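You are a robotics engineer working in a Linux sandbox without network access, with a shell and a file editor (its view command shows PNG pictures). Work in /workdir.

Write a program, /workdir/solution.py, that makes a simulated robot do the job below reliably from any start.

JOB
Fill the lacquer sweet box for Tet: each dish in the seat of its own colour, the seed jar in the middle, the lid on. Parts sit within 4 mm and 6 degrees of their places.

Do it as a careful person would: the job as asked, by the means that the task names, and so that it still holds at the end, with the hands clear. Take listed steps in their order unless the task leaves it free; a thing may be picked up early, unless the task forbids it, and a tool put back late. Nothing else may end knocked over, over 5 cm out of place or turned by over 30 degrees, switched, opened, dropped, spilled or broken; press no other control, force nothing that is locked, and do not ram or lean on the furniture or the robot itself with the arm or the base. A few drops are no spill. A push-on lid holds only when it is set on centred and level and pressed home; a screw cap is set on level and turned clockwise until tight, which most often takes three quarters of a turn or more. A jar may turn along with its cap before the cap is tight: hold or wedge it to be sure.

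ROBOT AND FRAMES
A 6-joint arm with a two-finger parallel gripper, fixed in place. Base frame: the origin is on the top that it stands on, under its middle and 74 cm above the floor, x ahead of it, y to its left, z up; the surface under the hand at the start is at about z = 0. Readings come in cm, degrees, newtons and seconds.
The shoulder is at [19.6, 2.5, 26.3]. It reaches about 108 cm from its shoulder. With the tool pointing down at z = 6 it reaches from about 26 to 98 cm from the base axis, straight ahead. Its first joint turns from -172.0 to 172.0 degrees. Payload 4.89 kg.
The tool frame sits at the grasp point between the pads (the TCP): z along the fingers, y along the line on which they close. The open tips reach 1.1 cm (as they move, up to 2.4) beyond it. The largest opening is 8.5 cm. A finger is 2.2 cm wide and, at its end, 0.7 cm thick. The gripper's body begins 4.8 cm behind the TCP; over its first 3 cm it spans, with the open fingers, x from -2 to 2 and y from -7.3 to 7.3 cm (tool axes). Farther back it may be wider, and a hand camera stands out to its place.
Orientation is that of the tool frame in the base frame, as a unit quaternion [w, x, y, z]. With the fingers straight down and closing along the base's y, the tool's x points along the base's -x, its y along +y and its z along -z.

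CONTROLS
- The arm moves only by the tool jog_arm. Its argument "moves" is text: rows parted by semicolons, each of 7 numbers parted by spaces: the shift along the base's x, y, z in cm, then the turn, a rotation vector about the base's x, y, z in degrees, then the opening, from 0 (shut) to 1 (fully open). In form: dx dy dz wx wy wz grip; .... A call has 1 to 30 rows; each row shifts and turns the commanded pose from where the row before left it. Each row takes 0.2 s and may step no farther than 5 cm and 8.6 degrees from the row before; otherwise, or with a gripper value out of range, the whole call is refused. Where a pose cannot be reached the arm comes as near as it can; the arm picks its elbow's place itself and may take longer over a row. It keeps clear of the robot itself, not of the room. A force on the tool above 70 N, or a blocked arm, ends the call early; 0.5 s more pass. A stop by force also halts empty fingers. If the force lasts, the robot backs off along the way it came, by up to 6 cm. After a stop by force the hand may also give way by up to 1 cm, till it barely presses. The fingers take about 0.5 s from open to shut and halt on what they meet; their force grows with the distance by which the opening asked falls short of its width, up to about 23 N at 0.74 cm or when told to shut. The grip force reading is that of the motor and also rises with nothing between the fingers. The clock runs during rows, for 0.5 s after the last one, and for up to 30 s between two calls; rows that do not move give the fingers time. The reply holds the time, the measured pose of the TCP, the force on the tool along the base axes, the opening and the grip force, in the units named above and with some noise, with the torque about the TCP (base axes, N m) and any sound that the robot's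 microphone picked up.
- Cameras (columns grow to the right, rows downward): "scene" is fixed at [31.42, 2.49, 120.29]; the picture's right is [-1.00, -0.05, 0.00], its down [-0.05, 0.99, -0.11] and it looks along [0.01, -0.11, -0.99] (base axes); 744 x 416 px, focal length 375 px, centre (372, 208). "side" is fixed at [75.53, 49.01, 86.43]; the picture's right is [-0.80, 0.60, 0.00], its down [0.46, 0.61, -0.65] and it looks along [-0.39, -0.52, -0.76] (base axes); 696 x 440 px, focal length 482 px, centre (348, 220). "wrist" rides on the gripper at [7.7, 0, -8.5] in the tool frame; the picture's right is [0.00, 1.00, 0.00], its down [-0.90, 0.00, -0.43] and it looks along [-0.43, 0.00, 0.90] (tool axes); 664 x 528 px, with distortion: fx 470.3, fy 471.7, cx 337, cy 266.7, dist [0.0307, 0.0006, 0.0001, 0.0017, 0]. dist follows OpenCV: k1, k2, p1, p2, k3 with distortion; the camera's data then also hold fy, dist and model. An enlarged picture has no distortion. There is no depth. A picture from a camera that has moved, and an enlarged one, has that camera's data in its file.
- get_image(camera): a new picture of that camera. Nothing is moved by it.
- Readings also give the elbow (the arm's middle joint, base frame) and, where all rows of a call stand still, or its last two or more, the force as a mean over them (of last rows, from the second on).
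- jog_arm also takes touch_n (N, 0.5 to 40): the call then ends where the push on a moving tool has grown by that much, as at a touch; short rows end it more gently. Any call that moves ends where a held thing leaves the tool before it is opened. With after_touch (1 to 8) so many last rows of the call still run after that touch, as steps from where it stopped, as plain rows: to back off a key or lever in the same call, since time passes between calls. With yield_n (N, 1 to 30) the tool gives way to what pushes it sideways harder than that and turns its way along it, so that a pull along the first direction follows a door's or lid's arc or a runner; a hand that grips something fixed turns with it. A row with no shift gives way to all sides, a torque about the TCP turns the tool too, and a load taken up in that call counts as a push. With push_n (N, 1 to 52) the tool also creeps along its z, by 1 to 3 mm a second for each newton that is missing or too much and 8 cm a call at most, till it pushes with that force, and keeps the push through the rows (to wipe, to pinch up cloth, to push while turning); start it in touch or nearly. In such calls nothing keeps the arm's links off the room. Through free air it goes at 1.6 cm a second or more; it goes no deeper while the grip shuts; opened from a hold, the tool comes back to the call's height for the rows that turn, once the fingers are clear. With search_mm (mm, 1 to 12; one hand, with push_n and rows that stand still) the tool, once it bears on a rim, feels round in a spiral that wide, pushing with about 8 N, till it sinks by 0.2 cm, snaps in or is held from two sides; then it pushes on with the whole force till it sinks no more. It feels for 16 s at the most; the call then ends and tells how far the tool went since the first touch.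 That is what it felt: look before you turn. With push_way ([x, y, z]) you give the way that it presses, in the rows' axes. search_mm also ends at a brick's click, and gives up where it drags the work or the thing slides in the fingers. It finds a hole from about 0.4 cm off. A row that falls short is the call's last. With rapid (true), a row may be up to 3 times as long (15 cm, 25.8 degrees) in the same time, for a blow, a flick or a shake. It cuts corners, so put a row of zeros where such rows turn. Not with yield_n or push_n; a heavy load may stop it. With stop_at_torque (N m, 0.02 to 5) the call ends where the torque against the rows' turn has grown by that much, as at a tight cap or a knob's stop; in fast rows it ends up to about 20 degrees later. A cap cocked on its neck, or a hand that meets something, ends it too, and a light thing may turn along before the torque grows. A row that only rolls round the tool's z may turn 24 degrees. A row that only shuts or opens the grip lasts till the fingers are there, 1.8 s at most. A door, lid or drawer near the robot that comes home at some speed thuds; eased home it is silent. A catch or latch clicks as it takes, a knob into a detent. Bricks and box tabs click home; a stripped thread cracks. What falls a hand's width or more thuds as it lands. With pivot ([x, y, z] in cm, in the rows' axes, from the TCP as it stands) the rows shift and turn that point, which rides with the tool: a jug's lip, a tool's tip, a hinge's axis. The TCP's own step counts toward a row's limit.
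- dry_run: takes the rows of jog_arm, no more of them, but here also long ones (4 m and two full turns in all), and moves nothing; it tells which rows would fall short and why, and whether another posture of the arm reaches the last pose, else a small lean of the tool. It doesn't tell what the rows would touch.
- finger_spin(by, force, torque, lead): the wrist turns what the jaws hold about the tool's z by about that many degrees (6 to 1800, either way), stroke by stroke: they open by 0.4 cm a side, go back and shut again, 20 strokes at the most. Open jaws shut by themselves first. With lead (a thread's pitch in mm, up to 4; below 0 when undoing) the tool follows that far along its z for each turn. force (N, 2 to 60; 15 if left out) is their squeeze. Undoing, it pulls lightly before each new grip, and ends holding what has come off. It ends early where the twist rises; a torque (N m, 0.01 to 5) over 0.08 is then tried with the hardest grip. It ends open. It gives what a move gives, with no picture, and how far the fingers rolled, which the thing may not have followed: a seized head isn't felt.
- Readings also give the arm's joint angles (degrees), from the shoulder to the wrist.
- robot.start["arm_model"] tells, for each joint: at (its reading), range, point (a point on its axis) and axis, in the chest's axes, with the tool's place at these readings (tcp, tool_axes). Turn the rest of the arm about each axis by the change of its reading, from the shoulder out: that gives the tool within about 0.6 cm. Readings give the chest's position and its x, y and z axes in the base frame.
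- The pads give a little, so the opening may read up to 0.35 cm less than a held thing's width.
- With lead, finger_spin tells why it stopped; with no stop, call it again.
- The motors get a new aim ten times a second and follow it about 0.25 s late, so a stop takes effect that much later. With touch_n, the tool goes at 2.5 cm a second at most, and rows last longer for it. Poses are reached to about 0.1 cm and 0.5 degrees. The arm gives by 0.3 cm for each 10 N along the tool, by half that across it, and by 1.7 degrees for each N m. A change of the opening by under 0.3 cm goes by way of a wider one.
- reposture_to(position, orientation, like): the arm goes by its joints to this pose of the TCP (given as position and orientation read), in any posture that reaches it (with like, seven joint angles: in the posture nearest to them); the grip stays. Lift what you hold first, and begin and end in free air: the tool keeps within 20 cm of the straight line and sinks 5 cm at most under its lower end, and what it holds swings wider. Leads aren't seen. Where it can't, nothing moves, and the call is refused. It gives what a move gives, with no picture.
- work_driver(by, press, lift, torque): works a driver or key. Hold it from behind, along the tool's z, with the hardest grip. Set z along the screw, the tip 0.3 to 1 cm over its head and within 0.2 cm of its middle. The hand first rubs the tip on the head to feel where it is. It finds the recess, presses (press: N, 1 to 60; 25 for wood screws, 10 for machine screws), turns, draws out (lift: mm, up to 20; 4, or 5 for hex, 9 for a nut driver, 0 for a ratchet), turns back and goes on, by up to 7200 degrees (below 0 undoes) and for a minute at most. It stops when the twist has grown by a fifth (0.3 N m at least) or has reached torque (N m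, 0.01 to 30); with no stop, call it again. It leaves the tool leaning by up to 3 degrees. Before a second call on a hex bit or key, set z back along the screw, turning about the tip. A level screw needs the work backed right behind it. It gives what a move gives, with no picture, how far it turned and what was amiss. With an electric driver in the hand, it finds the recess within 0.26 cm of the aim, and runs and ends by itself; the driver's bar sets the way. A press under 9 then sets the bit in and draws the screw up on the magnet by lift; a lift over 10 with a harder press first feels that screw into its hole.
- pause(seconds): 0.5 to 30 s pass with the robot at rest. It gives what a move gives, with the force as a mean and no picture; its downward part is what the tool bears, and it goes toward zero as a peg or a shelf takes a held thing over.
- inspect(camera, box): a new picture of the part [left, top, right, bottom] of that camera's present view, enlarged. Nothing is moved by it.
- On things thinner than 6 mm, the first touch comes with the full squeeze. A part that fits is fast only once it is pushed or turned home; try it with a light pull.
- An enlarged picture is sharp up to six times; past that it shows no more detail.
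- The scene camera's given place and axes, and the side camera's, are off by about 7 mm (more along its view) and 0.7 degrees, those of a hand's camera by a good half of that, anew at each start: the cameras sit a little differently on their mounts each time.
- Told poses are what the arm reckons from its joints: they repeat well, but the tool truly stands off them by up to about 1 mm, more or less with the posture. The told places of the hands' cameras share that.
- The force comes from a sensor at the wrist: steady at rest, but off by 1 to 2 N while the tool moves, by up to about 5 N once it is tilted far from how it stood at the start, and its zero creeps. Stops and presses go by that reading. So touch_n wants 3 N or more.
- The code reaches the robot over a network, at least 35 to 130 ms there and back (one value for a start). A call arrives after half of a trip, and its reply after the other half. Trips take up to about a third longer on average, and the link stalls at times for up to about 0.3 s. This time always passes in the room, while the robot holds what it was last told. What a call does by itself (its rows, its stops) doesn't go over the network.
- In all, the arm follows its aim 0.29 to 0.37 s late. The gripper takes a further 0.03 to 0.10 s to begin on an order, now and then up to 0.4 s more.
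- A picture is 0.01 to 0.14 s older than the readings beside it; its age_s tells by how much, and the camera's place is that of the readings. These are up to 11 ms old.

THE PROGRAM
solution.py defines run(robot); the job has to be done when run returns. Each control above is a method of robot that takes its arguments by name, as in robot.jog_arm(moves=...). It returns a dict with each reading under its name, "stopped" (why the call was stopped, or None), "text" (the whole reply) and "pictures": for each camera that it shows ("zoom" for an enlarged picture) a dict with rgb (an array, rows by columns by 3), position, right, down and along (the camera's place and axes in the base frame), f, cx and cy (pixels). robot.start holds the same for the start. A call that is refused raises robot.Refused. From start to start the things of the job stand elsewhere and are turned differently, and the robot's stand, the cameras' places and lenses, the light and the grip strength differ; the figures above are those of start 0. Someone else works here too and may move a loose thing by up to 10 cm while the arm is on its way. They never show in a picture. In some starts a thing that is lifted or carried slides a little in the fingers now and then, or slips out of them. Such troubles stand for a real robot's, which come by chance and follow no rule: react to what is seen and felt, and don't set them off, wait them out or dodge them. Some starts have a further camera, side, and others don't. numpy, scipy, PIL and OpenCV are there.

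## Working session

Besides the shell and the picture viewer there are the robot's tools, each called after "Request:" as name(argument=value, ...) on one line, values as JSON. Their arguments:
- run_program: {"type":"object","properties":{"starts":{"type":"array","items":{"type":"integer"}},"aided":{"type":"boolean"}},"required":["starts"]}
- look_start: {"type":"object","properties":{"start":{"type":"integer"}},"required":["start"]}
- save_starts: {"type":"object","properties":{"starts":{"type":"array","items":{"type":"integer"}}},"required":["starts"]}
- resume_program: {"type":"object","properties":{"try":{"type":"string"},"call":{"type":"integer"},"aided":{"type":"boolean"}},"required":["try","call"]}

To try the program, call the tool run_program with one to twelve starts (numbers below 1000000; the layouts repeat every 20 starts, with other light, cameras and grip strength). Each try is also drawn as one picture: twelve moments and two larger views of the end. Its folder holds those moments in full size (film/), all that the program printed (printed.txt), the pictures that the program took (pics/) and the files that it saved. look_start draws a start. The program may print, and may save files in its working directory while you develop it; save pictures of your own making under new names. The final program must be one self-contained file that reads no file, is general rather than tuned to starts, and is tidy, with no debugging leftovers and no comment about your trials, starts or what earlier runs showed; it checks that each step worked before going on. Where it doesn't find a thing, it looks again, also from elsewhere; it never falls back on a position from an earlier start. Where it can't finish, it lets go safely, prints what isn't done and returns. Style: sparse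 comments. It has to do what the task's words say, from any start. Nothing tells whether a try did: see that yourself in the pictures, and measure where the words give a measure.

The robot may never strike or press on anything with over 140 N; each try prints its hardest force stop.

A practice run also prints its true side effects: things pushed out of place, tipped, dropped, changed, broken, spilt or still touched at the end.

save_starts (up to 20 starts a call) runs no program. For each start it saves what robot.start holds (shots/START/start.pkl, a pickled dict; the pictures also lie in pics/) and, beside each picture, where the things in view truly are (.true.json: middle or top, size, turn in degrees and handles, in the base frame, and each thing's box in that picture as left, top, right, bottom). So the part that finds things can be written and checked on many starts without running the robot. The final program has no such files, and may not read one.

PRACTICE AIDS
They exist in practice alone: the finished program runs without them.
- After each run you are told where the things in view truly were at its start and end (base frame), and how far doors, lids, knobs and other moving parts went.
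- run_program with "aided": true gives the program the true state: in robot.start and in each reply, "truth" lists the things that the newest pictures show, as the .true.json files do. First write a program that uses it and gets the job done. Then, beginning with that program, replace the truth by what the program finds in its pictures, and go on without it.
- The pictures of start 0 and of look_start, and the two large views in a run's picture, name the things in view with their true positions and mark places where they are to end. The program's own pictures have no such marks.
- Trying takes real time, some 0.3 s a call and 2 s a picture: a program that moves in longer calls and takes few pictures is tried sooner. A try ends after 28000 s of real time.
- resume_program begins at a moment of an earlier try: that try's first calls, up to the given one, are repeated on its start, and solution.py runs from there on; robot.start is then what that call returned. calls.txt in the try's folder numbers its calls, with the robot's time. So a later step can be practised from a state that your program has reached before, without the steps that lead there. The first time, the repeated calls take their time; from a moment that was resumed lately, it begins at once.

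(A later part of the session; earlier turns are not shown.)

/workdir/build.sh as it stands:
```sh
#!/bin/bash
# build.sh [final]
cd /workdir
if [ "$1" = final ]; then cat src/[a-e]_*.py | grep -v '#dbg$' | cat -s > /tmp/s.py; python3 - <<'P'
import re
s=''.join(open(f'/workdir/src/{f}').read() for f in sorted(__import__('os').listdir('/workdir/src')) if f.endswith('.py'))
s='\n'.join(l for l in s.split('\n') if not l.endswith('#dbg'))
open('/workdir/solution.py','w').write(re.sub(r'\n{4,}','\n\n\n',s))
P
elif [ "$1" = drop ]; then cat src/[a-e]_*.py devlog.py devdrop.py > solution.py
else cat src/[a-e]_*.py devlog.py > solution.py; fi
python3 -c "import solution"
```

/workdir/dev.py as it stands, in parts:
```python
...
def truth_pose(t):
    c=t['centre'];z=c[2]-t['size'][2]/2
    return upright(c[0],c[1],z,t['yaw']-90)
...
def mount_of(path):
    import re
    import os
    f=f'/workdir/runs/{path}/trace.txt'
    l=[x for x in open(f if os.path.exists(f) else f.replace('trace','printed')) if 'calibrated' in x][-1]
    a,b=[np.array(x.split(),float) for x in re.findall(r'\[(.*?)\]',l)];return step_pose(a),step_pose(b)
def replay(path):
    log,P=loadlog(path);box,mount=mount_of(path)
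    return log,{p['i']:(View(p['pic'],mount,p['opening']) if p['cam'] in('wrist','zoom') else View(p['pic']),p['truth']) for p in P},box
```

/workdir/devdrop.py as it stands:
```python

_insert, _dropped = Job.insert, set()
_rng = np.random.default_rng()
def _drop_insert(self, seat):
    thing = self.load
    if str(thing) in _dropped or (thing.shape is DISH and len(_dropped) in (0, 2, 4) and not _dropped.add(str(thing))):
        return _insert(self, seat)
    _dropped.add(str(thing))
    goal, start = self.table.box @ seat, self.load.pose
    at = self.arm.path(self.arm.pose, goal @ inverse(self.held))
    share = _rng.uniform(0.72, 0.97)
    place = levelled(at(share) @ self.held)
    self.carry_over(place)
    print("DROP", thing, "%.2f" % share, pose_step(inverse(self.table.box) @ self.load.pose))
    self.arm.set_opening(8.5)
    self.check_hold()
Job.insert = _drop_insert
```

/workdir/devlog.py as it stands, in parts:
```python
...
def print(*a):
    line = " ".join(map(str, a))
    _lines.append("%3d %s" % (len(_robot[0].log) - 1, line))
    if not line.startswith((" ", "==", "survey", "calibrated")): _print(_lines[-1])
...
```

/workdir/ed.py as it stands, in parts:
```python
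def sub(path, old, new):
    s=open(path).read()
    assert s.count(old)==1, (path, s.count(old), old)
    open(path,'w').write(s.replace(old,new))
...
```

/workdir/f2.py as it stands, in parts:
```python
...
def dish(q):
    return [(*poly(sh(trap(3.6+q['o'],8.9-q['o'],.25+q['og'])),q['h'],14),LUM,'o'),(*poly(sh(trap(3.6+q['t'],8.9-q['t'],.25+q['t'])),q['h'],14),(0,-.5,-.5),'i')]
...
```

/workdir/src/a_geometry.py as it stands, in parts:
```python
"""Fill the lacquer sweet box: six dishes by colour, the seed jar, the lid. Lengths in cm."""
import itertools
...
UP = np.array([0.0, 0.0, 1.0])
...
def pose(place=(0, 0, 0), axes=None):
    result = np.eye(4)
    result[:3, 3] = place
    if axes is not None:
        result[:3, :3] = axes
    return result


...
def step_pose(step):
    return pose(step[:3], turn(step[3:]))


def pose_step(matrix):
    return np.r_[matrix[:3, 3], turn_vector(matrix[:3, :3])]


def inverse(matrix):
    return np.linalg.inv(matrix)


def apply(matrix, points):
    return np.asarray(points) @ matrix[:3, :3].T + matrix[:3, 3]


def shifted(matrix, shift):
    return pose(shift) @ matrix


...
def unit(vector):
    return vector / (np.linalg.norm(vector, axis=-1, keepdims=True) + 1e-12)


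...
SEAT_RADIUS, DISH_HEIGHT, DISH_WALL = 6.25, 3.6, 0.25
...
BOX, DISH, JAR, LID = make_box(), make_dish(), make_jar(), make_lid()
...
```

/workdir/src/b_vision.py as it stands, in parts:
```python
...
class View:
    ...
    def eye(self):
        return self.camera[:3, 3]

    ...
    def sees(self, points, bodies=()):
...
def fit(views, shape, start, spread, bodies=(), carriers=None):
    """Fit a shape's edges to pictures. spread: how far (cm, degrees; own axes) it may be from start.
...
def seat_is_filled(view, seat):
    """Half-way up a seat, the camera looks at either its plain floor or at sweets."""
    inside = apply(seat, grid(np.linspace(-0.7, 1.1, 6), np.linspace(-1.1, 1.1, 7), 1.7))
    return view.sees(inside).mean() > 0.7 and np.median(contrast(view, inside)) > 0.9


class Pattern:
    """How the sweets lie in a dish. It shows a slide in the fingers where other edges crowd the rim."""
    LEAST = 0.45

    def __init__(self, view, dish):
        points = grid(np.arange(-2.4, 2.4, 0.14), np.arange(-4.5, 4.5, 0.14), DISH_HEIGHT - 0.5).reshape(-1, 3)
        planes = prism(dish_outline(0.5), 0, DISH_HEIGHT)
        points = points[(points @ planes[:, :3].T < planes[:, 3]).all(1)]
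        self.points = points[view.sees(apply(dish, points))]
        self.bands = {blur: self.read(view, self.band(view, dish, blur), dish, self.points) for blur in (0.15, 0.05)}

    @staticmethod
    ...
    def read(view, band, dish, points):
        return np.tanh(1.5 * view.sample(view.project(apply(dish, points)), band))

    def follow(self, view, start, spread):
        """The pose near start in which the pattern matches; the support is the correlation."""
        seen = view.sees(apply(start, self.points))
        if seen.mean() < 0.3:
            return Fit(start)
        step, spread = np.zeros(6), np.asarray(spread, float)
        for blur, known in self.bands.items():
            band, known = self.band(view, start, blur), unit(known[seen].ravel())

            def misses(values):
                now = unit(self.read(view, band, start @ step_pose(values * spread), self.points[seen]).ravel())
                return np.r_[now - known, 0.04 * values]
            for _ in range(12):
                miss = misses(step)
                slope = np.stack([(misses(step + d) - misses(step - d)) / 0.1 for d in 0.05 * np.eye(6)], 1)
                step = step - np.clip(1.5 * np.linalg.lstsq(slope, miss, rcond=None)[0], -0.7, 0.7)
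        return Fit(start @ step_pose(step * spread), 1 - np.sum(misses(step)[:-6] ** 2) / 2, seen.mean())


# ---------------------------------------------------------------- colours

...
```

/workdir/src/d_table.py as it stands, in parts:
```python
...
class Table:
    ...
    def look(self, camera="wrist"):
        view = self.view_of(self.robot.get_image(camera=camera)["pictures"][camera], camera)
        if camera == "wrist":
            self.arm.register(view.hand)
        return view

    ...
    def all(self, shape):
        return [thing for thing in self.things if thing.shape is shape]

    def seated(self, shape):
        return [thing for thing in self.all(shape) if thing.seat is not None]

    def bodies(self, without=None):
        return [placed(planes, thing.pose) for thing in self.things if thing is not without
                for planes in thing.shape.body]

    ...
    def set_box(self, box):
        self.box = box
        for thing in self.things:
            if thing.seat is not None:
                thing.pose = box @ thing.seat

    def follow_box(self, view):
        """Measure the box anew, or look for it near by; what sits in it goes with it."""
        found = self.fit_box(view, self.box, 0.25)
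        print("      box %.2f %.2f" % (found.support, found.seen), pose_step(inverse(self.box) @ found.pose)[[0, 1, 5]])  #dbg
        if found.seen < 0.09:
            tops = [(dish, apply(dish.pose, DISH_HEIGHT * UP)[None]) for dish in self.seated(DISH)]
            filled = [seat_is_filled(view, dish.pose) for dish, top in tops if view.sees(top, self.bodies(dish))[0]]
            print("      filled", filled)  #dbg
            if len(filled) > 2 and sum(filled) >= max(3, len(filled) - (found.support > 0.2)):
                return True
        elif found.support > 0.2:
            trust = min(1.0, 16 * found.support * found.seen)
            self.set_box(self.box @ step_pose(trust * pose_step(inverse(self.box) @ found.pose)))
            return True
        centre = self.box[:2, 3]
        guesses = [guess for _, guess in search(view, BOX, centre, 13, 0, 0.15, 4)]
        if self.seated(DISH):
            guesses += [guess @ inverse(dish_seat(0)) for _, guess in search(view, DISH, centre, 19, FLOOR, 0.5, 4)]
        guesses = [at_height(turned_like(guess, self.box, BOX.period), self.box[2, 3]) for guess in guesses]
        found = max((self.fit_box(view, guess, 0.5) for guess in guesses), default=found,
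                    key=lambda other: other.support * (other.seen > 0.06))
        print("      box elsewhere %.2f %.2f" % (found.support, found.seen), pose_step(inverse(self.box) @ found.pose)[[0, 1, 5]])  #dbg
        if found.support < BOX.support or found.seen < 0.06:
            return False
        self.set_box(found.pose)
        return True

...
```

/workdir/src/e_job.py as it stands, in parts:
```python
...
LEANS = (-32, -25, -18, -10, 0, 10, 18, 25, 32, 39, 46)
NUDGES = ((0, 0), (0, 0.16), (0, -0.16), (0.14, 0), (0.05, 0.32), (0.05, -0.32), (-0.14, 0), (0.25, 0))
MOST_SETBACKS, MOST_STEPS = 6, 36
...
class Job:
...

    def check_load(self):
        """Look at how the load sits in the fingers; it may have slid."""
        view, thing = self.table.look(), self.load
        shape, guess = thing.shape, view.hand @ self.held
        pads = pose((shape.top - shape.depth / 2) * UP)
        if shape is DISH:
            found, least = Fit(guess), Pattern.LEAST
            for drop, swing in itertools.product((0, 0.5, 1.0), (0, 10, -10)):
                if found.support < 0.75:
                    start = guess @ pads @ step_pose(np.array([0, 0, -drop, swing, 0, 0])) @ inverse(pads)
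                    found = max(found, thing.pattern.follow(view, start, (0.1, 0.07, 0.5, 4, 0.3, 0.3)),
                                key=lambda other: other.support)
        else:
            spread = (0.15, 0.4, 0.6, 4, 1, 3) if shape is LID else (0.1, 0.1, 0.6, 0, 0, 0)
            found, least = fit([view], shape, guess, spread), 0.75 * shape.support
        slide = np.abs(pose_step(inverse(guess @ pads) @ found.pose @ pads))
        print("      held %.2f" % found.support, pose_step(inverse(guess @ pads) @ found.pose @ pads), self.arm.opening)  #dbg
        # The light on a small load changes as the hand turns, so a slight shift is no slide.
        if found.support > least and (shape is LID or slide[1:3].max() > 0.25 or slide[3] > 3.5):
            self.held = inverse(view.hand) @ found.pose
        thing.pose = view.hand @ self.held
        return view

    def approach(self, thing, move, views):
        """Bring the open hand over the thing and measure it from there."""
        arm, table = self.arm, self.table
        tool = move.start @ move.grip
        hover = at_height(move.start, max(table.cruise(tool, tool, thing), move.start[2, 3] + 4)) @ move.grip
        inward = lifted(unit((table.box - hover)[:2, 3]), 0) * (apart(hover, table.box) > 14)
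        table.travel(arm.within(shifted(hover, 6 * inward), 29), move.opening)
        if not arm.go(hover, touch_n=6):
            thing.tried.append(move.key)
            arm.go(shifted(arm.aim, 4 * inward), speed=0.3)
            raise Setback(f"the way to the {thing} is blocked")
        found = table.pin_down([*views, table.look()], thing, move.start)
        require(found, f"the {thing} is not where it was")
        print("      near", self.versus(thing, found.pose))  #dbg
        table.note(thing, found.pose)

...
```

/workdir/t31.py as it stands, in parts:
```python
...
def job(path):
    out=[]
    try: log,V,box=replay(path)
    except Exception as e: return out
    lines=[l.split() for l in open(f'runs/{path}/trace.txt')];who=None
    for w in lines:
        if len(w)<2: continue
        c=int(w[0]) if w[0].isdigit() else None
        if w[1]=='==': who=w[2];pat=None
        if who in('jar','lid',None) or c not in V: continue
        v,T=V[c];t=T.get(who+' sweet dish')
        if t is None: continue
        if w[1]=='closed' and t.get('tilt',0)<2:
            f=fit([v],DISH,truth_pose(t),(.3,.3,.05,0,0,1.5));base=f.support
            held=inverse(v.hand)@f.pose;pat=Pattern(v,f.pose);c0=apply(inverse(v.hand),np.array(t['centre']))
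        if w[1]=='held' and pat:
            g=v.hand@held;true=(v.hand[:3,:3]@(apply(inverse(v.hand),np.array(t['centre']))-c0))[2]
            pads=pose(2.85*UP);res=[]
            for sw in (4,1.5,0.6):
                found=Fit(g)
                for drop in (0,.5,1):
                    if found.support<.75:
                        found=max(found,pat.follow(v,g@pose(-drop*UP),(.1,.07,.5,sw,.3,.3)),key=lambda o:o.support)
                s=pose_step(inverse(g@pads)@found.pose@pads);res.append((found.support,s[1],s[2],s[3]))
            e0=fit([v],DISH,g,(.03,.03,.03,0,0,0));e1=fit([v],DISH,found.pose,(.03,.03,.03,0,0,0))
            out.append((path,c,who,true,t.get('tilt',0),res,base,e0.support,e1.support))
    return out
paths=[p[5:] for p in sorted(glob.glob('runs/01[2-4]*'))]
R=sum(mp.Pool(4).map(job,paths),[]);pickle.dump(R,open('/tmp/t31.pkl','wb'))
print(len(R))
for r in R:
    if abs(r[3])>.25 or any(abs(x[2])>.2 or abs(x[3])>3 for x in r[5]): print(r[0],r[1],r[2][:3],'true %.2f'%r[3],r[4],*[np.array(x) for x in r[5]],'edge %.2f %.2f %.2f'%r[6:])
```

```bash
cd /workdir && cat > t32.py <<'P'
from dev import *
import re,multiprocessing as mp
R=pickle.load(open('/tmp/t31.pkl','rb'))
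e=sorted((r[7],r[6],r[0],r[1],r[2]) for r in R if abs(r[3])<.25);print([('%.2f %.2f'%x[:2],)+x[2:] for x in e[:14]])
def job(path):
    out=[]
    try: log,V,box=replay(path)
    except Exception as e: return out
    lines=[l.split() for l in open(f'runs/{path}/trace.txt')];who=None
    for w in lines:
        if len(w)<2: continue
        c=int(w[0]) if w[0].isdigit() else None
        if w[1]=='==': who=w[2];held=None
        if who in('jar','lid',None) or c not in V: continue
        v,T=V[c];t=T.get(who+' sweet dish')
        if t is None: continue
        if w[1]=='closed' and t.get('tilt',0)<2:
            f=fit([v],DISH,truth_pose(t),(.3,.3,.05,0,0,1.5));base=f.support
            held=inverse(v.hand)@f.pose;c0=apply(inverse(v.hand),np.array(t['centre']))
        if w[1]=='held' and held is not None:
            g=v.hand@held;true=(v.hand[:3,:3]@(apply(inverse(v.hand),np.array(t['centre']))-c0))[2]
            pads=pose(2.85*UP);res=[]
            for drop in (0,.35,.7,1.05,1.4):
                f=fit([v],DISH,g@pose(-drop*UP),(.03,.1,.17,1.2,0,0))
                s=pose_step(inverse(g@pads)@f.pose@pads);res.append((f.support,s[1],s[2],s[3]))
            out.append((path,c,who,true,t.get('tilt',0),res,base))
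    return out
paths=[p[5:] for p in sorted(glob.glob('runs/01[2-4]*'))]
R=sum(mp.Pool(2).map(job,paths),[]);pickle.dump(R,open('/tmp/t32.pkl','wb'))
for r in R:
    b=max(r[5])
    if abs(r[3])>.25 or abs(b[2])>.15 or abs(b[3])>1.5 or b[0]<.5: print(r[0],r[1],r[2][:3],'true %.2f'%r[3],r[4],np.array(b),np.array([x[0] for x in r[5]]))
P
time python3 t32.py
```

```text
[('0.45 0.67', '014_start11', 102, 'blue'), ('0.56 0.85', '014_start11', 54, 'pink'), ('0.59 0.64', '014_start11', 127, 'red'), ('0.59 0.67', '014_start11', 99, 'blue'), ('0.59 0.75', '012_start2', 56, 'pink'), ('0.61 0.64', '014_start11', 124, 'red'), ('0.63 0.92', '014_start1', 262, 'pink'), ('0.63 0.63', '014_start11', 171, 'yellow'), ('0.63 0.63', '014_start11', 174, 'yellow'), ('0.64 0.83', '012_start4', 210, 'red'), ('0.64 0.72', '014_start11', 80, 'white'), ('0.64 0.84', '012_start0', 335, 'red'), ('0.64 0.51', '014_start11', 151, 'green'), ('0.65 0.79', '014_start6', 83, 'blue')]
012_start0 335 red true 0.04 1 [ 0.79 -0.29 -1.37  2.3 ] [0.74 0.73 0.67 0.74 0.79]
012_start2 56 pin true 0.13 0 [ 0.76 -0.01  0.22 -0.31] [0.76 0.7  0.42 0.62 0.45]
012_start2 59 pin true 0.11 2 [ 0.73  0.25  0.16 -1.38] [0.73 0.66 0.63 0.65 0.56]
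012_start2 80 whi true 0.02 0 [ 0.97  0.05 -0.23 -0.32] [0.97 0.97 0.97 0.66 0.64]
012_start2 83 whi true 0.05 0 [ 0.97  0.05 -0.23 -0.39] [0.97 0.97 0.97 0.59 0.67]
012_start2 101 blu true -0.98 0 [ 0.77  0.01 -1.03  0.39] [0.06 0.69 0.77 0.74 0.74]
012_start2 213 gre true 0.04 0 [ 0.84  0.09 -0.21 -0.09] [0.8  0.79 0.84 0.84 0.62]
012_start2 236 yel true -0.02 0 [ 0.94  0.06 -0.24 -0.67] [0.93 0.93 0.94 0.69 0.71]
012_start2 239 yel true -0.01 0 [ 0.94  0.05 -0.24 -0.68] [0.91 0.91 0.94 0.73 0.67]
012_start3 187 blu true -0.06 1 [ 0.89  0.27  0.12 -1.64] [0.89 0.89 0.71 0.79 0.71]
012_start3 220 yel true -0.04 1 [ 0.96 -0.05 -0.22  0.22] [0.95 0.91 0.96 0.62 0.73]
012_start4 93 gre true -0.46 2 [ 0.82  0.01 -0.49  1.46] [0.57 0.75 0.82 0.82 0.78]
012_start4 96 gre true -0.50 1 [ 0.8   0.03 -0.51  1.45] [0.71 0.77 0.8  0.8  0.77]
012_start4 210 red true 0.03 0 [ 0.8  -0.08 -0.94  1.54] [0.67 0.72 0.71 0.8  0.77]
013_start10 79 blu true -0.03 0 [ 0.89  0.1   0.18 -0.42] [0.89 0.71 0.82 0.57 0.74]
013_start10 98 gre true 0.02 0 [ 0.86 -0.18 -0.71  1.47] [0.84 0.84 0.85 0.86 0.84]
013_start14 55 gre true -1.12 3 [ 0.83 -0.1  -1.1   1.67] [0.12 0.14 0.83 0.83 0.78]
013_start14 58 gre true -1.09 1 [ 0.74 -0.15 -1.05  1.79] [0.12 0.53 0.73 0.74 0.74]
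013_start14 62 gre true -1.11 2 [ 0.8  -0.22 -1.    1.55] [0.12 0.53 0.8  0.74 0.59]
013_start14 66 gre true -1.05 1 [ 0.78 -0.22 -1.    1.72] [0.09 0.51 0.78 0.76 0.76]
013_start4 81 blu true 0.06 0 [ 0.84 -0.1   0.21  0.61] [0.83 0.84 0.55 0.72 0.77]
013_start5 54 yel true 0.01 0 [ 0.92 -0.07 -0.22  0.66] [0.84 0.84 0.92 0.61 0.75]
013_start5 57 yel true 0.02 0 [ 0.93 -0.05 -0.21  0.79] [0.92 0.89 0.93 0.6  0.79]
013_start5 170 pin true 0.08 0 [ 0.89 -0.07 -0.25  0.5 ] [0.87 0.87 0.89 0.76 0.78]
014_start1 71 blu true -0.06 9 [ 0.94  0.16 -0.28 -0.87] [0.8  0.92 0.94 0.7  0.73]
014_start1 75 blu true -0.01 9 [ 0.84  0.16 -0.31 -1.02] [0.77 0.74 0.84 0.72 0.73]
014_start1 146 gre true -0.32 1 [ 0.83 -0.   -0.38  1.31] [0.7  0.83 0.8  0.75 0.79]
014_start1 149 gre true -0.37 0 [ 0.87  0.07 -0.55  0.63] [0.79 0.82 0.85 0.87 0.87]
014_start1 262 pin true 0.04 0 [ 0.75  0.19 -0.31 -1.19] [0.72 0.68 0.75 0.55 0.63]
014_start1 265 pin true 0.04 0 [ 0.76  0.24 -0.66 -0.62] [0.66 0.64 0.7  0.76 0.54]
014_start11 77 whi true -0.01 0 [ 0.94  0.05 -0.18 -0.06] [0.9  0.94 0.94 0.88 0.67]
014_start11 80 whi true -0.04 0 [ 0.94  0.05 -0.16 -0.16] [0.93 0.89 0.94 0.88 0.68]
014_start11 105 blu true 0.02 0 [ 0.85 -0.07 -0.26  1.21] [0.85 0.85 0.85 0.73 0.62]
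014_start11 148 gre true -0.05 0 [ 0.78 -0.27 -0.49  0.79] [0.69 0.69 0.76 0.78 0.69]
014_start11 151 gre true 0.02 0 [ 0.74 -0.28 -0.5   0.8 ] [0.68 0.72 0.72 0.74 0.64]
014_start14 57 gre true -0.36 2 [ 0.88  0.09 -0.58  0.52] [0.85 0.85 0.82 0.85 0.88]
014_start14 60 gre true -0.33 0 [ 0.88  0.1  -0.58  0.54] [0.85 0.85 0.85 0.84 0.88]
014_start7 82 blu true -0.02 0 [ 0.74  0.07 -0.74 -0.34] [0.6  0.66 0.58 0.73 0.74]
real	0m12.660s
user	0m22.292s
sys	0m1.850s
```

```bash
cd /workdir && cat ed.py && python3 - <<'P'
from ed import *
s=open(J).read()
a=s.index('    def check_load(self):');b=s.index('    def approach(')
s=s[:a]+'''    def check_load(self):
        """Look at how the load sits in the fingers; it may have slid."""
        view, thing = self.table.look(), self.load
        shape, guess, fixed = thing.shape, view.hand @ self.held, (0.04, 0.04, 0.04, 0, 0, 0)
        least = 0.75 * shape.support
        if shape is LID:
            found = fit([view], shape, guess, (0.15, 0.4, 0.6, 4, 1, 3))
        else:
            found = fit([view], shape, guess, fixed)
            least = max(least, found.support + 0.2)
            if least < 0.8 and shape is DISH:
                found = fit([view], shape, thing.pattern.follow(view, guess), fixed)
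            elif least < 0.8:
                found = fit([view], shape, guess, (0.1, 0.1, 0.6, 0, 0, 0))
        print("      held %.2f %.2f" % (found.support, least), pose_step(inverse(guess) @ found.pose), self.arm.opening)  #dbg
        if found.support > least:
            self.held = inverse(view.hand) @ found.pose
        thing.pose = view.hand @ self.held
        return view

'''+s[b:]
open(J,'w').write(s)
s=open(B).read()
a=s.index('    def follow(self, view, start, spread):');b=s.index('# ---------------------------------------------------------------- colours')
s=s[:a]+'''    def match(self, view, start):
        """How far the pattern is from matching near start, and the pose in which it matches best."""
        seen, step = view.sees(apply(start, self.points)), np.zeros(6)
        if seen.mean() < 0.3:
            return np.inf, start
        for blur, known in self.bands.items():
            band, known = self.band(view, start, blur), unit(known[seen].ravel())

            def misses(values):
                now = self.read(view, band, start @ step_pose(values * self.SPREAD), self.points[seen])
                return np.r_[unit(now.ravel()) - known, 0.04 * values]
            for _ in range(12):
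                miss = misses(step)
                slope = np.stack([(misses(step + d) - misses(step - d)) / 0.1 for d in 0.05 * np.eye(6)], 1)
                step = step - np.clip(1.5 * np.linalg.lstsq(slope, miss, rcond=None)[0], -0.7, 0.7)
        return np.linalg.norm(misses(step)), start @ step_pose(step * self.SPREAD)

    def follow(self, view, dish):
        """The pose to which the dish has slid."""
        matches = [self.match(view, shifted(dish, -drop * UP)) for drop in (0, 0.5, 1.0)]
        return min(matches, key=lambda match: match[0])[1]


'''+s[b:]
s=s.replace("    LEAST = 0.45\n","    SPREAD = np.array([0.1, 0.07, 0.5, 1.5, 0.3, 0.3])\n")
open(B,'w').write(s)
s=open(D).read()
a=s.index('        if found.seen < 0.09:');b=s.index('        centre = self.box[:2, 3]\n        guesses')
s=s[:a]+'''        filled = []
        if found.seen < 0.09:
            tops = [(dish, apply(dish.pose, DISH_HEIGHT * UP)[None]) for dish in self.seated(DISH)]
            filled = [seat_is_filled(view, dish.pose) for dish, top in tops if view.sees(top, self.bodies(dish))[0]]
            print("      filled", filled)  #dbg
        if len(filled) > 2 and sum(filled) >= max(3, len(filled) - (found.support > 0.2)):
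            return True
        if found.support > 0.2 and found.seen > 0.05 and all(filled):
            trust = min(1.0, 16 * found.support * found.seen)
            self.set_box(self.box @ step_pose(trust * pose_step(inverse(self.box) @ found.pose)))
            return True
'''+s[b:]
open(D,'w').write(s)
P
cat > t33.py <<'P'
from dev import *
import re,multiprocessing as mp
def job(path):
    out=[]
    try: log,V,box=replay(path)
    except Exception as e: return out
    lines=[l.split() for l in open(f'runs/{path}/trace.txt')];who=None
    for w in lines:
        if len(w)<2: continue
        c=int(w[0]) if w[0].isdigit() else None
        if w[1]=='==': who=w[2];held=None
        if who in('lid',None) or c not in V: continue
        v,T=V[c];t=T.get(who+' sweet dish' if who!='jar' else 'seed jar');S=JAR if who=='jar' else DISH
        if t is None: continue
        if w[1]=='closed' and t.get('tilt',0)<2:
            f=fit([v],S,truth_pose(t),(.3,.3,.05,0,0,1.5*(S is DISH)));base=f.support
            held=inverse(v.hand)@f.pose@pose((.04,-.04,.03));c0=apply(inverse(v.hand),np.array(t['centre']))
            if S is DISH: pat=Pattern(v,v.hand@held)
        if w[1]=='held' and held is not None:
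            g=v.hand@held;true=(v.hand[:3,:3]@(apply(inverse(v.hand),np.array(t['centre']))-c0))[2]
            fx=(.04,.04,.04,0,0,0);f0=f=fit([v],S,g,fx);least=max(.75*S.support,f.support+.2)
            if least<.8: f=fit([v],S,pat.follow(v,g),fx) if S is DISH else fit([v],S,g,(.1,.1,.6,0,0,0))
            out.append((path,c,who,true,f0.support,f.support,f.support>least,pose_step(inverse(g)@f.pose)))
    return out
paths=[p[5:] for p in sorted(glob.glob('runs/01[2-4]*'))]
R=sum(mp.Pool(2).map(job,paths),[])
for r in R:
    if abs(r[3])>.25 or r[6] or r[4]<.42: print(r[0],r[1],r[2][:3],'true %.2f e0 %.2f e1 %.2f'%r[3:6],r[6],r[7])
P
time python3 t33.py
```

```text
def sub(path, old, new):
    s=open(path).read()
    assert s.count(old)==1, (path, s.count(old), old)
    open(path,'w').write(s.replace(old,new))
def between(path, a, b, new):
    s=open(path).read()
    i=s.index(a); j=s.index(b,i)
    open(path,'w').write(s[:i]+new+s[j:])
A,B,C,D,J=('src/'+n+'.py' for n in ('a_geometry','b_vision','c_arm','d_table','e_job'))
012_start2 101 blu true -0.98 e0 0.03 e1 0.87 True [-0.07  0.05 -1.08  0.36  0.2  -0.13]
012_start4 93 gre true -0.46 e0 0.09 e1 0.68 True [-0.02  0.13 -0.52  1.77 -0.02  0.14]
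012_start4 96 gre true -0.50 e0 0.02 e1 0.80 True [-0.04  0.13 -0.52  1.64  0.03  0.1 ]
013_start14 55 gre true -1.12 e0 0.11 e1 0.60 True [ 0.07 -0.   -1.07  2.38 -0.49 -0.57]
013_start14 58 gre true -1.09 e0 0.12 e1 0.80 True [ 0.04  0.07 -1.11  2.51 -0.44 -0.58]
013_start14 62 gre true -1.11 e0 0.11 e1 0.77 True [ 0.06  0.03 -1.09  2.53 -0.32 -0.57]
013_start14 66 gre true -1.05 e0 0.12 e1 0.76 True [ 0.04  0.05 -1.1   2.62 -0.16 -0.53]
014_start1 146 gre true -0.32 e0 0.10 e1 0.60 True [ 0.    0.05 -0.37  1.54 -0.03  0.01]
014_start1 149 gre true -0.37 e0 0.08 e1 0.57 True [-0.04  0.07 -0.37  1.52  0.02  0.03]
014_start14 57 gre true -0.36 e0 0.04 e1 0.63 True [ 0.07 -0.02 -0.36  1.36 -0.56 -0.57]
014_start14 60 gre true -0.33 e0 0.03 e1 0.63 True [ 0.07 -0.02 -0.35  1.3  -0.6  -0.64]
real	0m17.671s
user	0m31.815s
sys	0m1.942s
```

```bash
cd /workdir && grep "^ *2[2-4][0-9] " runs/013_start4/trace.txt | cut -c1-130; python3 - <<'P'
from dev import *
log,V,box=replay('013_start4')
cs=[c for c in V if 230<c<243];print(cs)
v,T=V[[c for c in cs if c<236][-1]];f=fit([v],JAR,truth_pose(T['seed jar']),(.3,.3,.05,0,0,0));print(f.support);held=inverse(v.hand)@f.pose
for c in cs:
    v,T=V[c];g=v.hand@held
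    f0=fit([v],JAR,g,(.04,.04,.04,0,0,0));f=fit([v],JAR,g,(.1,.1,.6,0,0,0));print(c,f0.support,f.support,pose_step(inverse(g)@f.pose))
P
```

```text
221       box 0.34 0.13 [-0.03  0.06 -0.09]
223       box 0.44 0.20 [-0.01 -0.04 -0.02]
225 == jar [0. 0. 0. 0. 0. 0.] ('seed', array([-0.02,  0.18, -0.27,  0.  ]))
226    move True (90, 25) cost 19 6.8
229       measure jar 0.67 1.00 [ 0.03  0.23  0.21 -0.    0.   -0.  ]
229       levels [-0.77  0.03] ['0.55']
229       near ('seed', array([ 0.21,  0.15, -0.03,  0.  ]))
231       still 0.65 1.00
237       held 0.55 [-0.03 -0.   -0.58 -0.   -0.    0.  ] 5.43
237       box 0.51 0.15 [ 0.02 -0.01  0.1 ]
240       held 0.61 [-0.   -0.01  0.01 -0.    0.    0.  ] 5.43
240       box 0.48 0.07 [-0.07  0.01 -0.12]
242       down [ 0.05 -0.01 -0.04 -0.13 -0.24 -0.42] [-0.5  0.2  1.9]
245       box 0.44 0.16 [-0.    0.01  0.1 ]
245       sits jar 0.64 1.00 [ 0.04 -0.03  0.02 -0.    0.    0.  ]
248 == lid [0. 0. 0. 0. 0. 0.] ('lacq', array([ 0.2 ,  0.07, -0.19,  0.39]))
249    move True (90, -18) cost 12 4.1
[231, 234, 237, 240]
0.6254635015162993
231 0.08514523328715672 0.32313944154900104 [-0.01 -0.14 -1.7   0.    0.   -0.  ]
234 0.6255095020964689 0.6581287228950887 [ 0.   -0.   -0.02 -0.    0.   -0.  ]
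237 0.34034220471663185 0.5971278939011553 [ 0.02 -0.03 -0.56  0.    0.    0.  ]
240 0.3400282043400723 0.6419064255068138 [ 0.01 -0.02 -0.55  0.    0.   -0.  ]
```

```bash
cd /workdir && python3 - <<'P'
from ed import *
sub(J,"found.support + 0.2)\n            if least","found.support + 0.3 * shape.support)\n            if least")
sub(J,"NUDGES = ((0, 0), (0, 0.16), (0, -0.16), (0.14, 0), (0.05, 0.32), (0.05, -0.32), (-0.14, 0), (0.25, 0))","NUDGES = ((0, 0), (0, 0.16), (0, -0.16), (0.14, 0), (-0.14, 0), (0.03, 0.32), (0.03, -0.32), (0.27, 0), (-0.27, 0))")
P
./build.sh && echo built
```

```text
built
```

Request:
run_program(starts=[12,13,15,16,17,18,19], aided=true)

```text
start 12: the program ran to its end; ended at 518 s after 277 calls; force stops 0; side effects: none; picture: runs/015_start12/film.png
truly, at the start (base frame, cm): lacquer sweet box middle [33.0, -8.0, 1.6], turned 90.0 degrees; blue sweet dish middle [57.4, -49.3, 1.8], turned -179.0 degrees; red sweet dish middle [40.0, -39.5, 2.6], turned -90.0 degrees; white sweet dish middle [38.3, -30.2, 2.6], turned -2.0 degrees; green sweet dish middle [52.0, -26.1, 1.8], turned -134.0 degrees; pink sweet dish middle [26.3, -42.1, 2.6], turned -102.0 degrees; yellow sweet dish middle [25.1, -29.3, 2.6], turned -174.0 degrees; seed jar middle [54.8, 0.7, 2.8], turned -44.0 degrees; lacquer lid middle [29.7, 26.4, 5.4], turned 91.0 degrees; bamboo board middle [31.0, -39.5, 0.6], turned 90.0 degrees
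truly, at the end (base frame, cm): lacquer sweet box middle [33.0, -8.0, 1.6], turned 90.0 degrees; blue sweet dish middle [26.8, -8.0, 3.4], turned -90.0 degrees; red sweet dish middle [39.3, -8.1, 3.4], turned 90.0 degrees; white sweet dish middle [36.1, -13.4, 3.4], turned 30.0 degrees; green sweet dish middle [29.9, -2.6, 3.4], turned -150.0 degrees; pink sweet dish middle [29.9, -13.4, 3.4], turned -30.0 degrees; yellow sweet dish middle [36.0, -2.5, 3.4], turned 150.0 degrees; seed jar middle [33.0, -7.9, 4.4], turned 166.0 degrees; lacquer lid middle [33.0, -8.0, 6.2], turned -150.0 degrees; bamboo board middle [31.0, -39.5, 0.6], turned 90.0 degrees; bamboo board middle [28.6, 22.9, 0.6], turned 91.0 degrees
277 The box is filled and closed.
real 647 s cpu 35 s

start 13: the program ran to its end; ended at 433 s after 228 calls; force stops 0; side effects: none; picture: runs/015_start13/film.png
truly, at the start (base frame, cm): lacquer sweet box middle [39.8, -7.5, 1.6], turned 90.0 degrees; blue sweet dish middle [40.0, -50.0, 2.6], turned 90.0 degrees; red sweet dish middle [40.0, -39.5, 2.6], turned -90.0 degrees; white sweet dish middle [57.1, -18.0, 1.8], turned -8.0 degrees; green sweet dish middle [52.0, -44.3, 1.8], turned 48.0 degrees; pink sweet dish middle [25.3, -48.0, 2.6], turned -150.0 degrees; yellow sweet dish middle [25.8, -28.2, 2.6], turned 79.0 degrees; seed jar middle [56.5, 1.4, 2.8], turned -150.0 degrees; lacquer lid middle [32.7, 27.4, 5.4], turned 89.0 degrees; bamboo board middle [31.5, 23.9, 0.6], turned 89.0 degrees
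truly, at the end (base frame, cm): lacquer sweet box middle [39.8, -7.5, 1.6], turned 90.0 degrees; blue sweet dish middle [33.5, -7.5, 3.4], turned -90.0 degrees; red sweet dish middle [46.0, -7.4, 3.4], turned 89.0 degrees; white sweet dish middle [42.9, -12.9, 3.4], turned 30.0 degrees; green sweet dish middle [36.7, -2.1, 3.4], turned -150.0 degrees; pink sweet dish middle [36.6, -12.8, 3.4], turned -30.0 degrees; yellow sweet dish middle [42.8, -2.0, 3.4], turned 150.0 degrees; seed jar middle [39.8, -7.5, 4.4], turned -148.0 degrees; lacquer lid middle [39.8, -7.5, 6.2], turned -30.0 degrees; bamboo board middle [31.5, 23.9, 0.6], turned 89.0 degrees; bamboo board middle [31.0, -39.5, 0.6], turned 90.0 degrees
228 The box is filled and closed.
real 578 s cpu 34 s

start 15: the program ran to its end; ended at 419 s after 229 calls; force stops 0; side effects: none; picture: runs/015_start15/film.png
truly, at the start (base frame, cm): lacquer sweet box middle [32.2, -14.2, 1.6], turned 93.0 degrees; blue sweet dish middle [20.0, -38.9, 2.6], turned -43.0 degrees; red sweet dish middle [32.3, -52.6, 2.6], turned -178.0 degrees; white sweet dish middle [44.6, -34.6, 2.2], turned -41.0 degrees; green sweet dish middle [48.5, -46.0, 1.8], turned -92.0 degrees; pink sweet dish middle [19.2, -50.4, 2.6], turned 23.0 degrees; yellow sweet dish middle [30.1, -35.7, 2.6], turned -92.0 degrees; seed jar middle [52.5, -21.2, 2.8], turned -29.0 degrees; lacquer lid middle [33.7, 23.3, 5.4], turned 121.0 degrees; bamboo board middle [29.1, -46.1, 0.6], turned 88.0 degrees
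truly, at the end (base frame, cm): lacquer sweet box middle [32.2, -14.2, 1.6], turned 93.0 degrees; blue sweet dish middle [25.9, -14.4, 3.4], turned -87.0 degrees; red sweet dish middle [38.4, -13.8, 3.4], turned 93.0 degrees; white sweet dish middle [35.5, -19.5, 3.4], turned 33.0 degrees; green sweet dish middle [28.8, -8.9, 3.4], turned -148.0 degrees; pink sweet dish middle [29.2, -19.8, 3.4], turned -28.0 degrees; yellow sweet dish middle [35.0, -8.5, 3.4], turned 153.0 degrees; seed jar middle [32.1, -14.1, 4.4], turned -116.0 degrees; lacquer lid middle [32.2, -14.2, 6.2], turned 33.0 degrees; bamboo board middle [29.1, -46.1, 0.6], turned 88.0 degrees; bamboo board middle [28.9, 19.2, 0.6], turned 85.0 degrees
229 The box is filled and closed.
real 553 s cpu 31 s

start 16: the program ran to its end; ended at 490 s after 258 calls; force stops 0; side effects: none; picture: runs/015_start16/film.png
truly, at the start (base frame, cm): lacquer sweet box middle [33.0, -8.0, 1.6], turned 90.0 degrees; blue sweet dish middle [53.2, -54.7, 1.8], turned 10.0 degrees; red sweet dish middle [40.0, -39.5, 2.6], turned -90.0 degrees; white sweet dish middle [23.4, -32.7, 2.6], turned 76.0 degrees; green sweet dish middle [28.7, -48.5, 2.6], turned -80.0 degrees; pink sweet dish middle [49.7, -38.7, 1.8], turned 37.0 degrees; yellow sweet dish middle [48.7, -25.2, 1.9], turned -168.0 degrees; seed jar middle [49.2, -1.9, 2.8], turned -71.0 degrees; lacquer lid middle [32.2, 26.0, 5.4], turned 91.0 degrees; bamboo board middle [31.0, 22.5, 0.6], turned 91.0 degrees
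truly, at the end (base frame, cm): lacquer sweet box middle [33.0, -8.0, 1.6], turned 90.0 degrees; blue sweet dish middle [26.7, -8.1, 3.4], turned -90.0 degrees; red sweet dish middle [39.3, -7.9, 3.4], turned 90.0 degrees; white sweet dish middle [36.1, -13.3, 3.4], turned 30.0 degrees; green sweet dish middle [29.8, -2.6, 3.4], turned -149.0 degrees; pink sweet dish middle [29.8, -13.4, 3.4], turned -29.0 degrees; yellow sweet dish middle [36.0, -2.4, 3.4], turned 150.0 degrees; seed jar middle [32.9, -7.9, 4.4], turned -161.0 degrees; lacquer lid middle [32.9, -8.0, 6.2], turned -150.0 degrees; bamboo board middle [31.0, -39.5, 0.6], turned 90.0 degrees; bamboo board middle [31.0, 22.5, 0.6], turned 91.0 degrees
258 The box is filled and closed.
real 626 s cpu 34 s

start 17: the program ran to its end; ended at 430 s after 235 calls; force stops 0; side effects: none; picture: runs/015_start17/film.png
truly, at the start (base frame, cm): lacquer sweet box middle [33.1, -7.3, 1.6], turned 87.0 degrees; blue sweet dish middle [22.0, -53.2, 2.6], turned -1.0 degrees; red sweet dish middle [25.4, -44.8, 2.6], turned 163.0 degrees; white sweet dish middle [38.3, -30.1, 2.6], turned 88.0 degrees; green sweet dish middle [19.8, -33.4, 2.6], turned 155.0 degrees; pink sweet dish middle [51.1, -34.0, 1.8], turned -124.0 degrees; yellow sweet dish middle [40.1, -52.4, 2.6], turned 80.0 degrees; seed jar middle [53.8, -2.5, 2.8], turned -109.0 degrees; lacquer lid middle [32.2, 27.0, 5.4], turned 90.0 degrees
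truly, at the end (base frame, cm): lacquer sweet box middle [33.1, -7.3, 1.6], turned 87.0 degrees; blue sweet dish middle [26.8, -7.1, 3.4], turned -93.0 degrees; red sweet dish middle [39.3, -7.6, 3.4], turned 87.0 degrees; white sweet dish middle [36.0, -12.8, 3.4], turned 28.0 degrees; green sweet dish middle [30.2, -1.8, 3.4], turned -153.0 degrees; pink sweet dish middle [29.7, -12.6, 3.4], turned -33.0 degrees; yellow sweet dish middle [36.4, -2.0, 3.4], turned 147.0 degrees; seed jar middle [33.1, -7.3, 4.4], turned 128.0 degrees; lacquer lid middle [33.0, -7.2, 6.2], turned -153.0 degrees; bamboo board middle [31.0, 23.5, 0.6], turned 90.0 degrees; bamboo board middle [28.9, -40.3, 0.6], turned 88.0 degrees
truly, parts that move: racket key slides from 0 (shut) to 2 (open) mm: -0 at the start, -0 to -0 on the way, -0 at the end
235 The box is filled and closed.
real 570 s cpu 34 s

start 18: the program ran to its end; ended at 461 s after 229 calls; force stops 0; side effects: pressed on charging shelf with the arm or base; picture: runs/015_start18/film.png
truly, at the start (base frame, cm): lacquer sweet box middle [38.7, -9.5, 1.6], turned -5.0 degrees; blue sweet dish middle [26.8, -27.9, 2.6], turned -177.0 degrees; red sweet dish middle [31.6, -38.2, 2.6], turned 102.0 degrees; white sweet dish middle [21.0, -43.3, 2.6], turned 58.0 degrees; green sweet dish middle [32.6, -61.1, 1.8], turned 4.0 degrees; pink sweet dish middle [50.3, -49.1, 1.8], turned -55.0 degrees; yellow sweet dish middle [51.3, -37.2, 1.8], turned -153.0 degrees; seed jar middle [57.7, 2.8, 2.8], turned 21.0 degrees; lacquer lid middle [29.9, 25.9, 5.4], turned 87.0 degrees; bamboo board middle [31.0, -39.5, 0.6], turned 90.0 degrees
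truly, at the end (base frame, cm): lacquer sweet box middle [38.7, -9.5, 1.6], turned -5.0 degrees; blue sweet dish middle [39.2, -3.3, 3.4], turned 174.0 degrees; red sweet dish middle [38.1, -15.7, 3.4], turned -6.0 degrees; white sweet dish middle [33.0, -12.2, 3.4], turned -65.0 degrees; green sweet dish middle [32.6, -61.1, 1.8], turned 4.0 degrees; pink sweet dish middle [33.6, -5.9, 3.4], turned -125.0 degrees; yellow sweet dish middle [43.7, -13.1, 3.4], turned 55.0 degrees; seed jar middle [57.7, 2.8, 2.8], turned 21.0 degrees; lacquer lid middle [29.9, 25.9, 5.4], turned 87.0 degrees; bamboo board middle [31.0, -39.5, 0.6], turned 90.0 degrees; bamboo board middle [28.5, 22.5, 0.6], turned 87.0 degrees
140 the fingers did not get down to the green dish
152 the fingers did not get down to the green dish
164 the fingers did not get down to the green dish
176 the fingers did not get down to the green dish
189 the fingers did not get down to the green dish
201 the fingers did not get down to the green dish
229 Not in place: green dish, jar, lid
real 565 s cpu 37 s

start 19: the program ran to its end; ended at 508 s after 261 calls; force stops 0; side effects: none; picture: runs/015_start19/film.png
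truly, at the start (base frame, cm): lacquer sweet box middle [34.3, -8.7, 1.6], turned 95.0 degrees; blue sweet dish middle [34.9, -51.6, 2.6], turned 2.0 degrees; red sweet dish middle [36.7, -40.2, 2.6], turned -87.0 degrees; white sweet dish middle [49.0, -28.9, 1.8], turned 90.0 degrees; green sweet dish middle [22.7, -49.0, 2.6], turned -176.0 degrees; pink sweet dish middle [55.3, -51.3, 1.8], turned 9.0 degrees; yellow sweet dish middle [27.4, -39.4, 2.6], turned -97.0 degrees; seed jar middle [53.4, 12.8, 2.8], turned -142.0 degrees; lacquer lid middle [32.2, 27.0, 5.4], turned 90.0 degrees; racket charging dock middle [7.0, -64.0, 30.1], turned -180.0 degrees; mosquito racket middle [7.0, -64.0, 50.9], turned 180.0 degrees; bamboo board middle [27.7, -40.7, 0.6], turned 93.0 degrees
truly, at the end (base frame, cm): lacquer sweet box middle [34.3, -8.7, 1.6], turned 95.0 degrees; blue sweet dish middle [28.1, -9.3, 3.4], turned -85.0 degrees; red sweet dish middle [40.6, -8.2, 3.4], turned 95.0 degrees; white sweet dish middle [38.0, -13.8, 3.4], turned 35.0 degrees; green sweet dish middle [30.8, -3.6, 3.4], turned -145.0 degrees; pink sweet dish middle [31.7, -14.4, 3.4], turned -25.0 degrees; yellow sweet dish middle [36.9, -3.0, 3.4], turned 155.0 degrees; seed jar middle [34.3, -8.7, 4.4], turned 74.0 degrees; lacquer lid middle [34.3, -8.7, 6.2], turned -145.0 degrees; bamboo board middle [27.7, -40.7, 0.6], turned 93.0 degrees; bamboo board middle [31.0, 23.5, 0.6], turned 90.0 degrees
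261 The box is filled and closed.
real 663 s cpu 52 s
```

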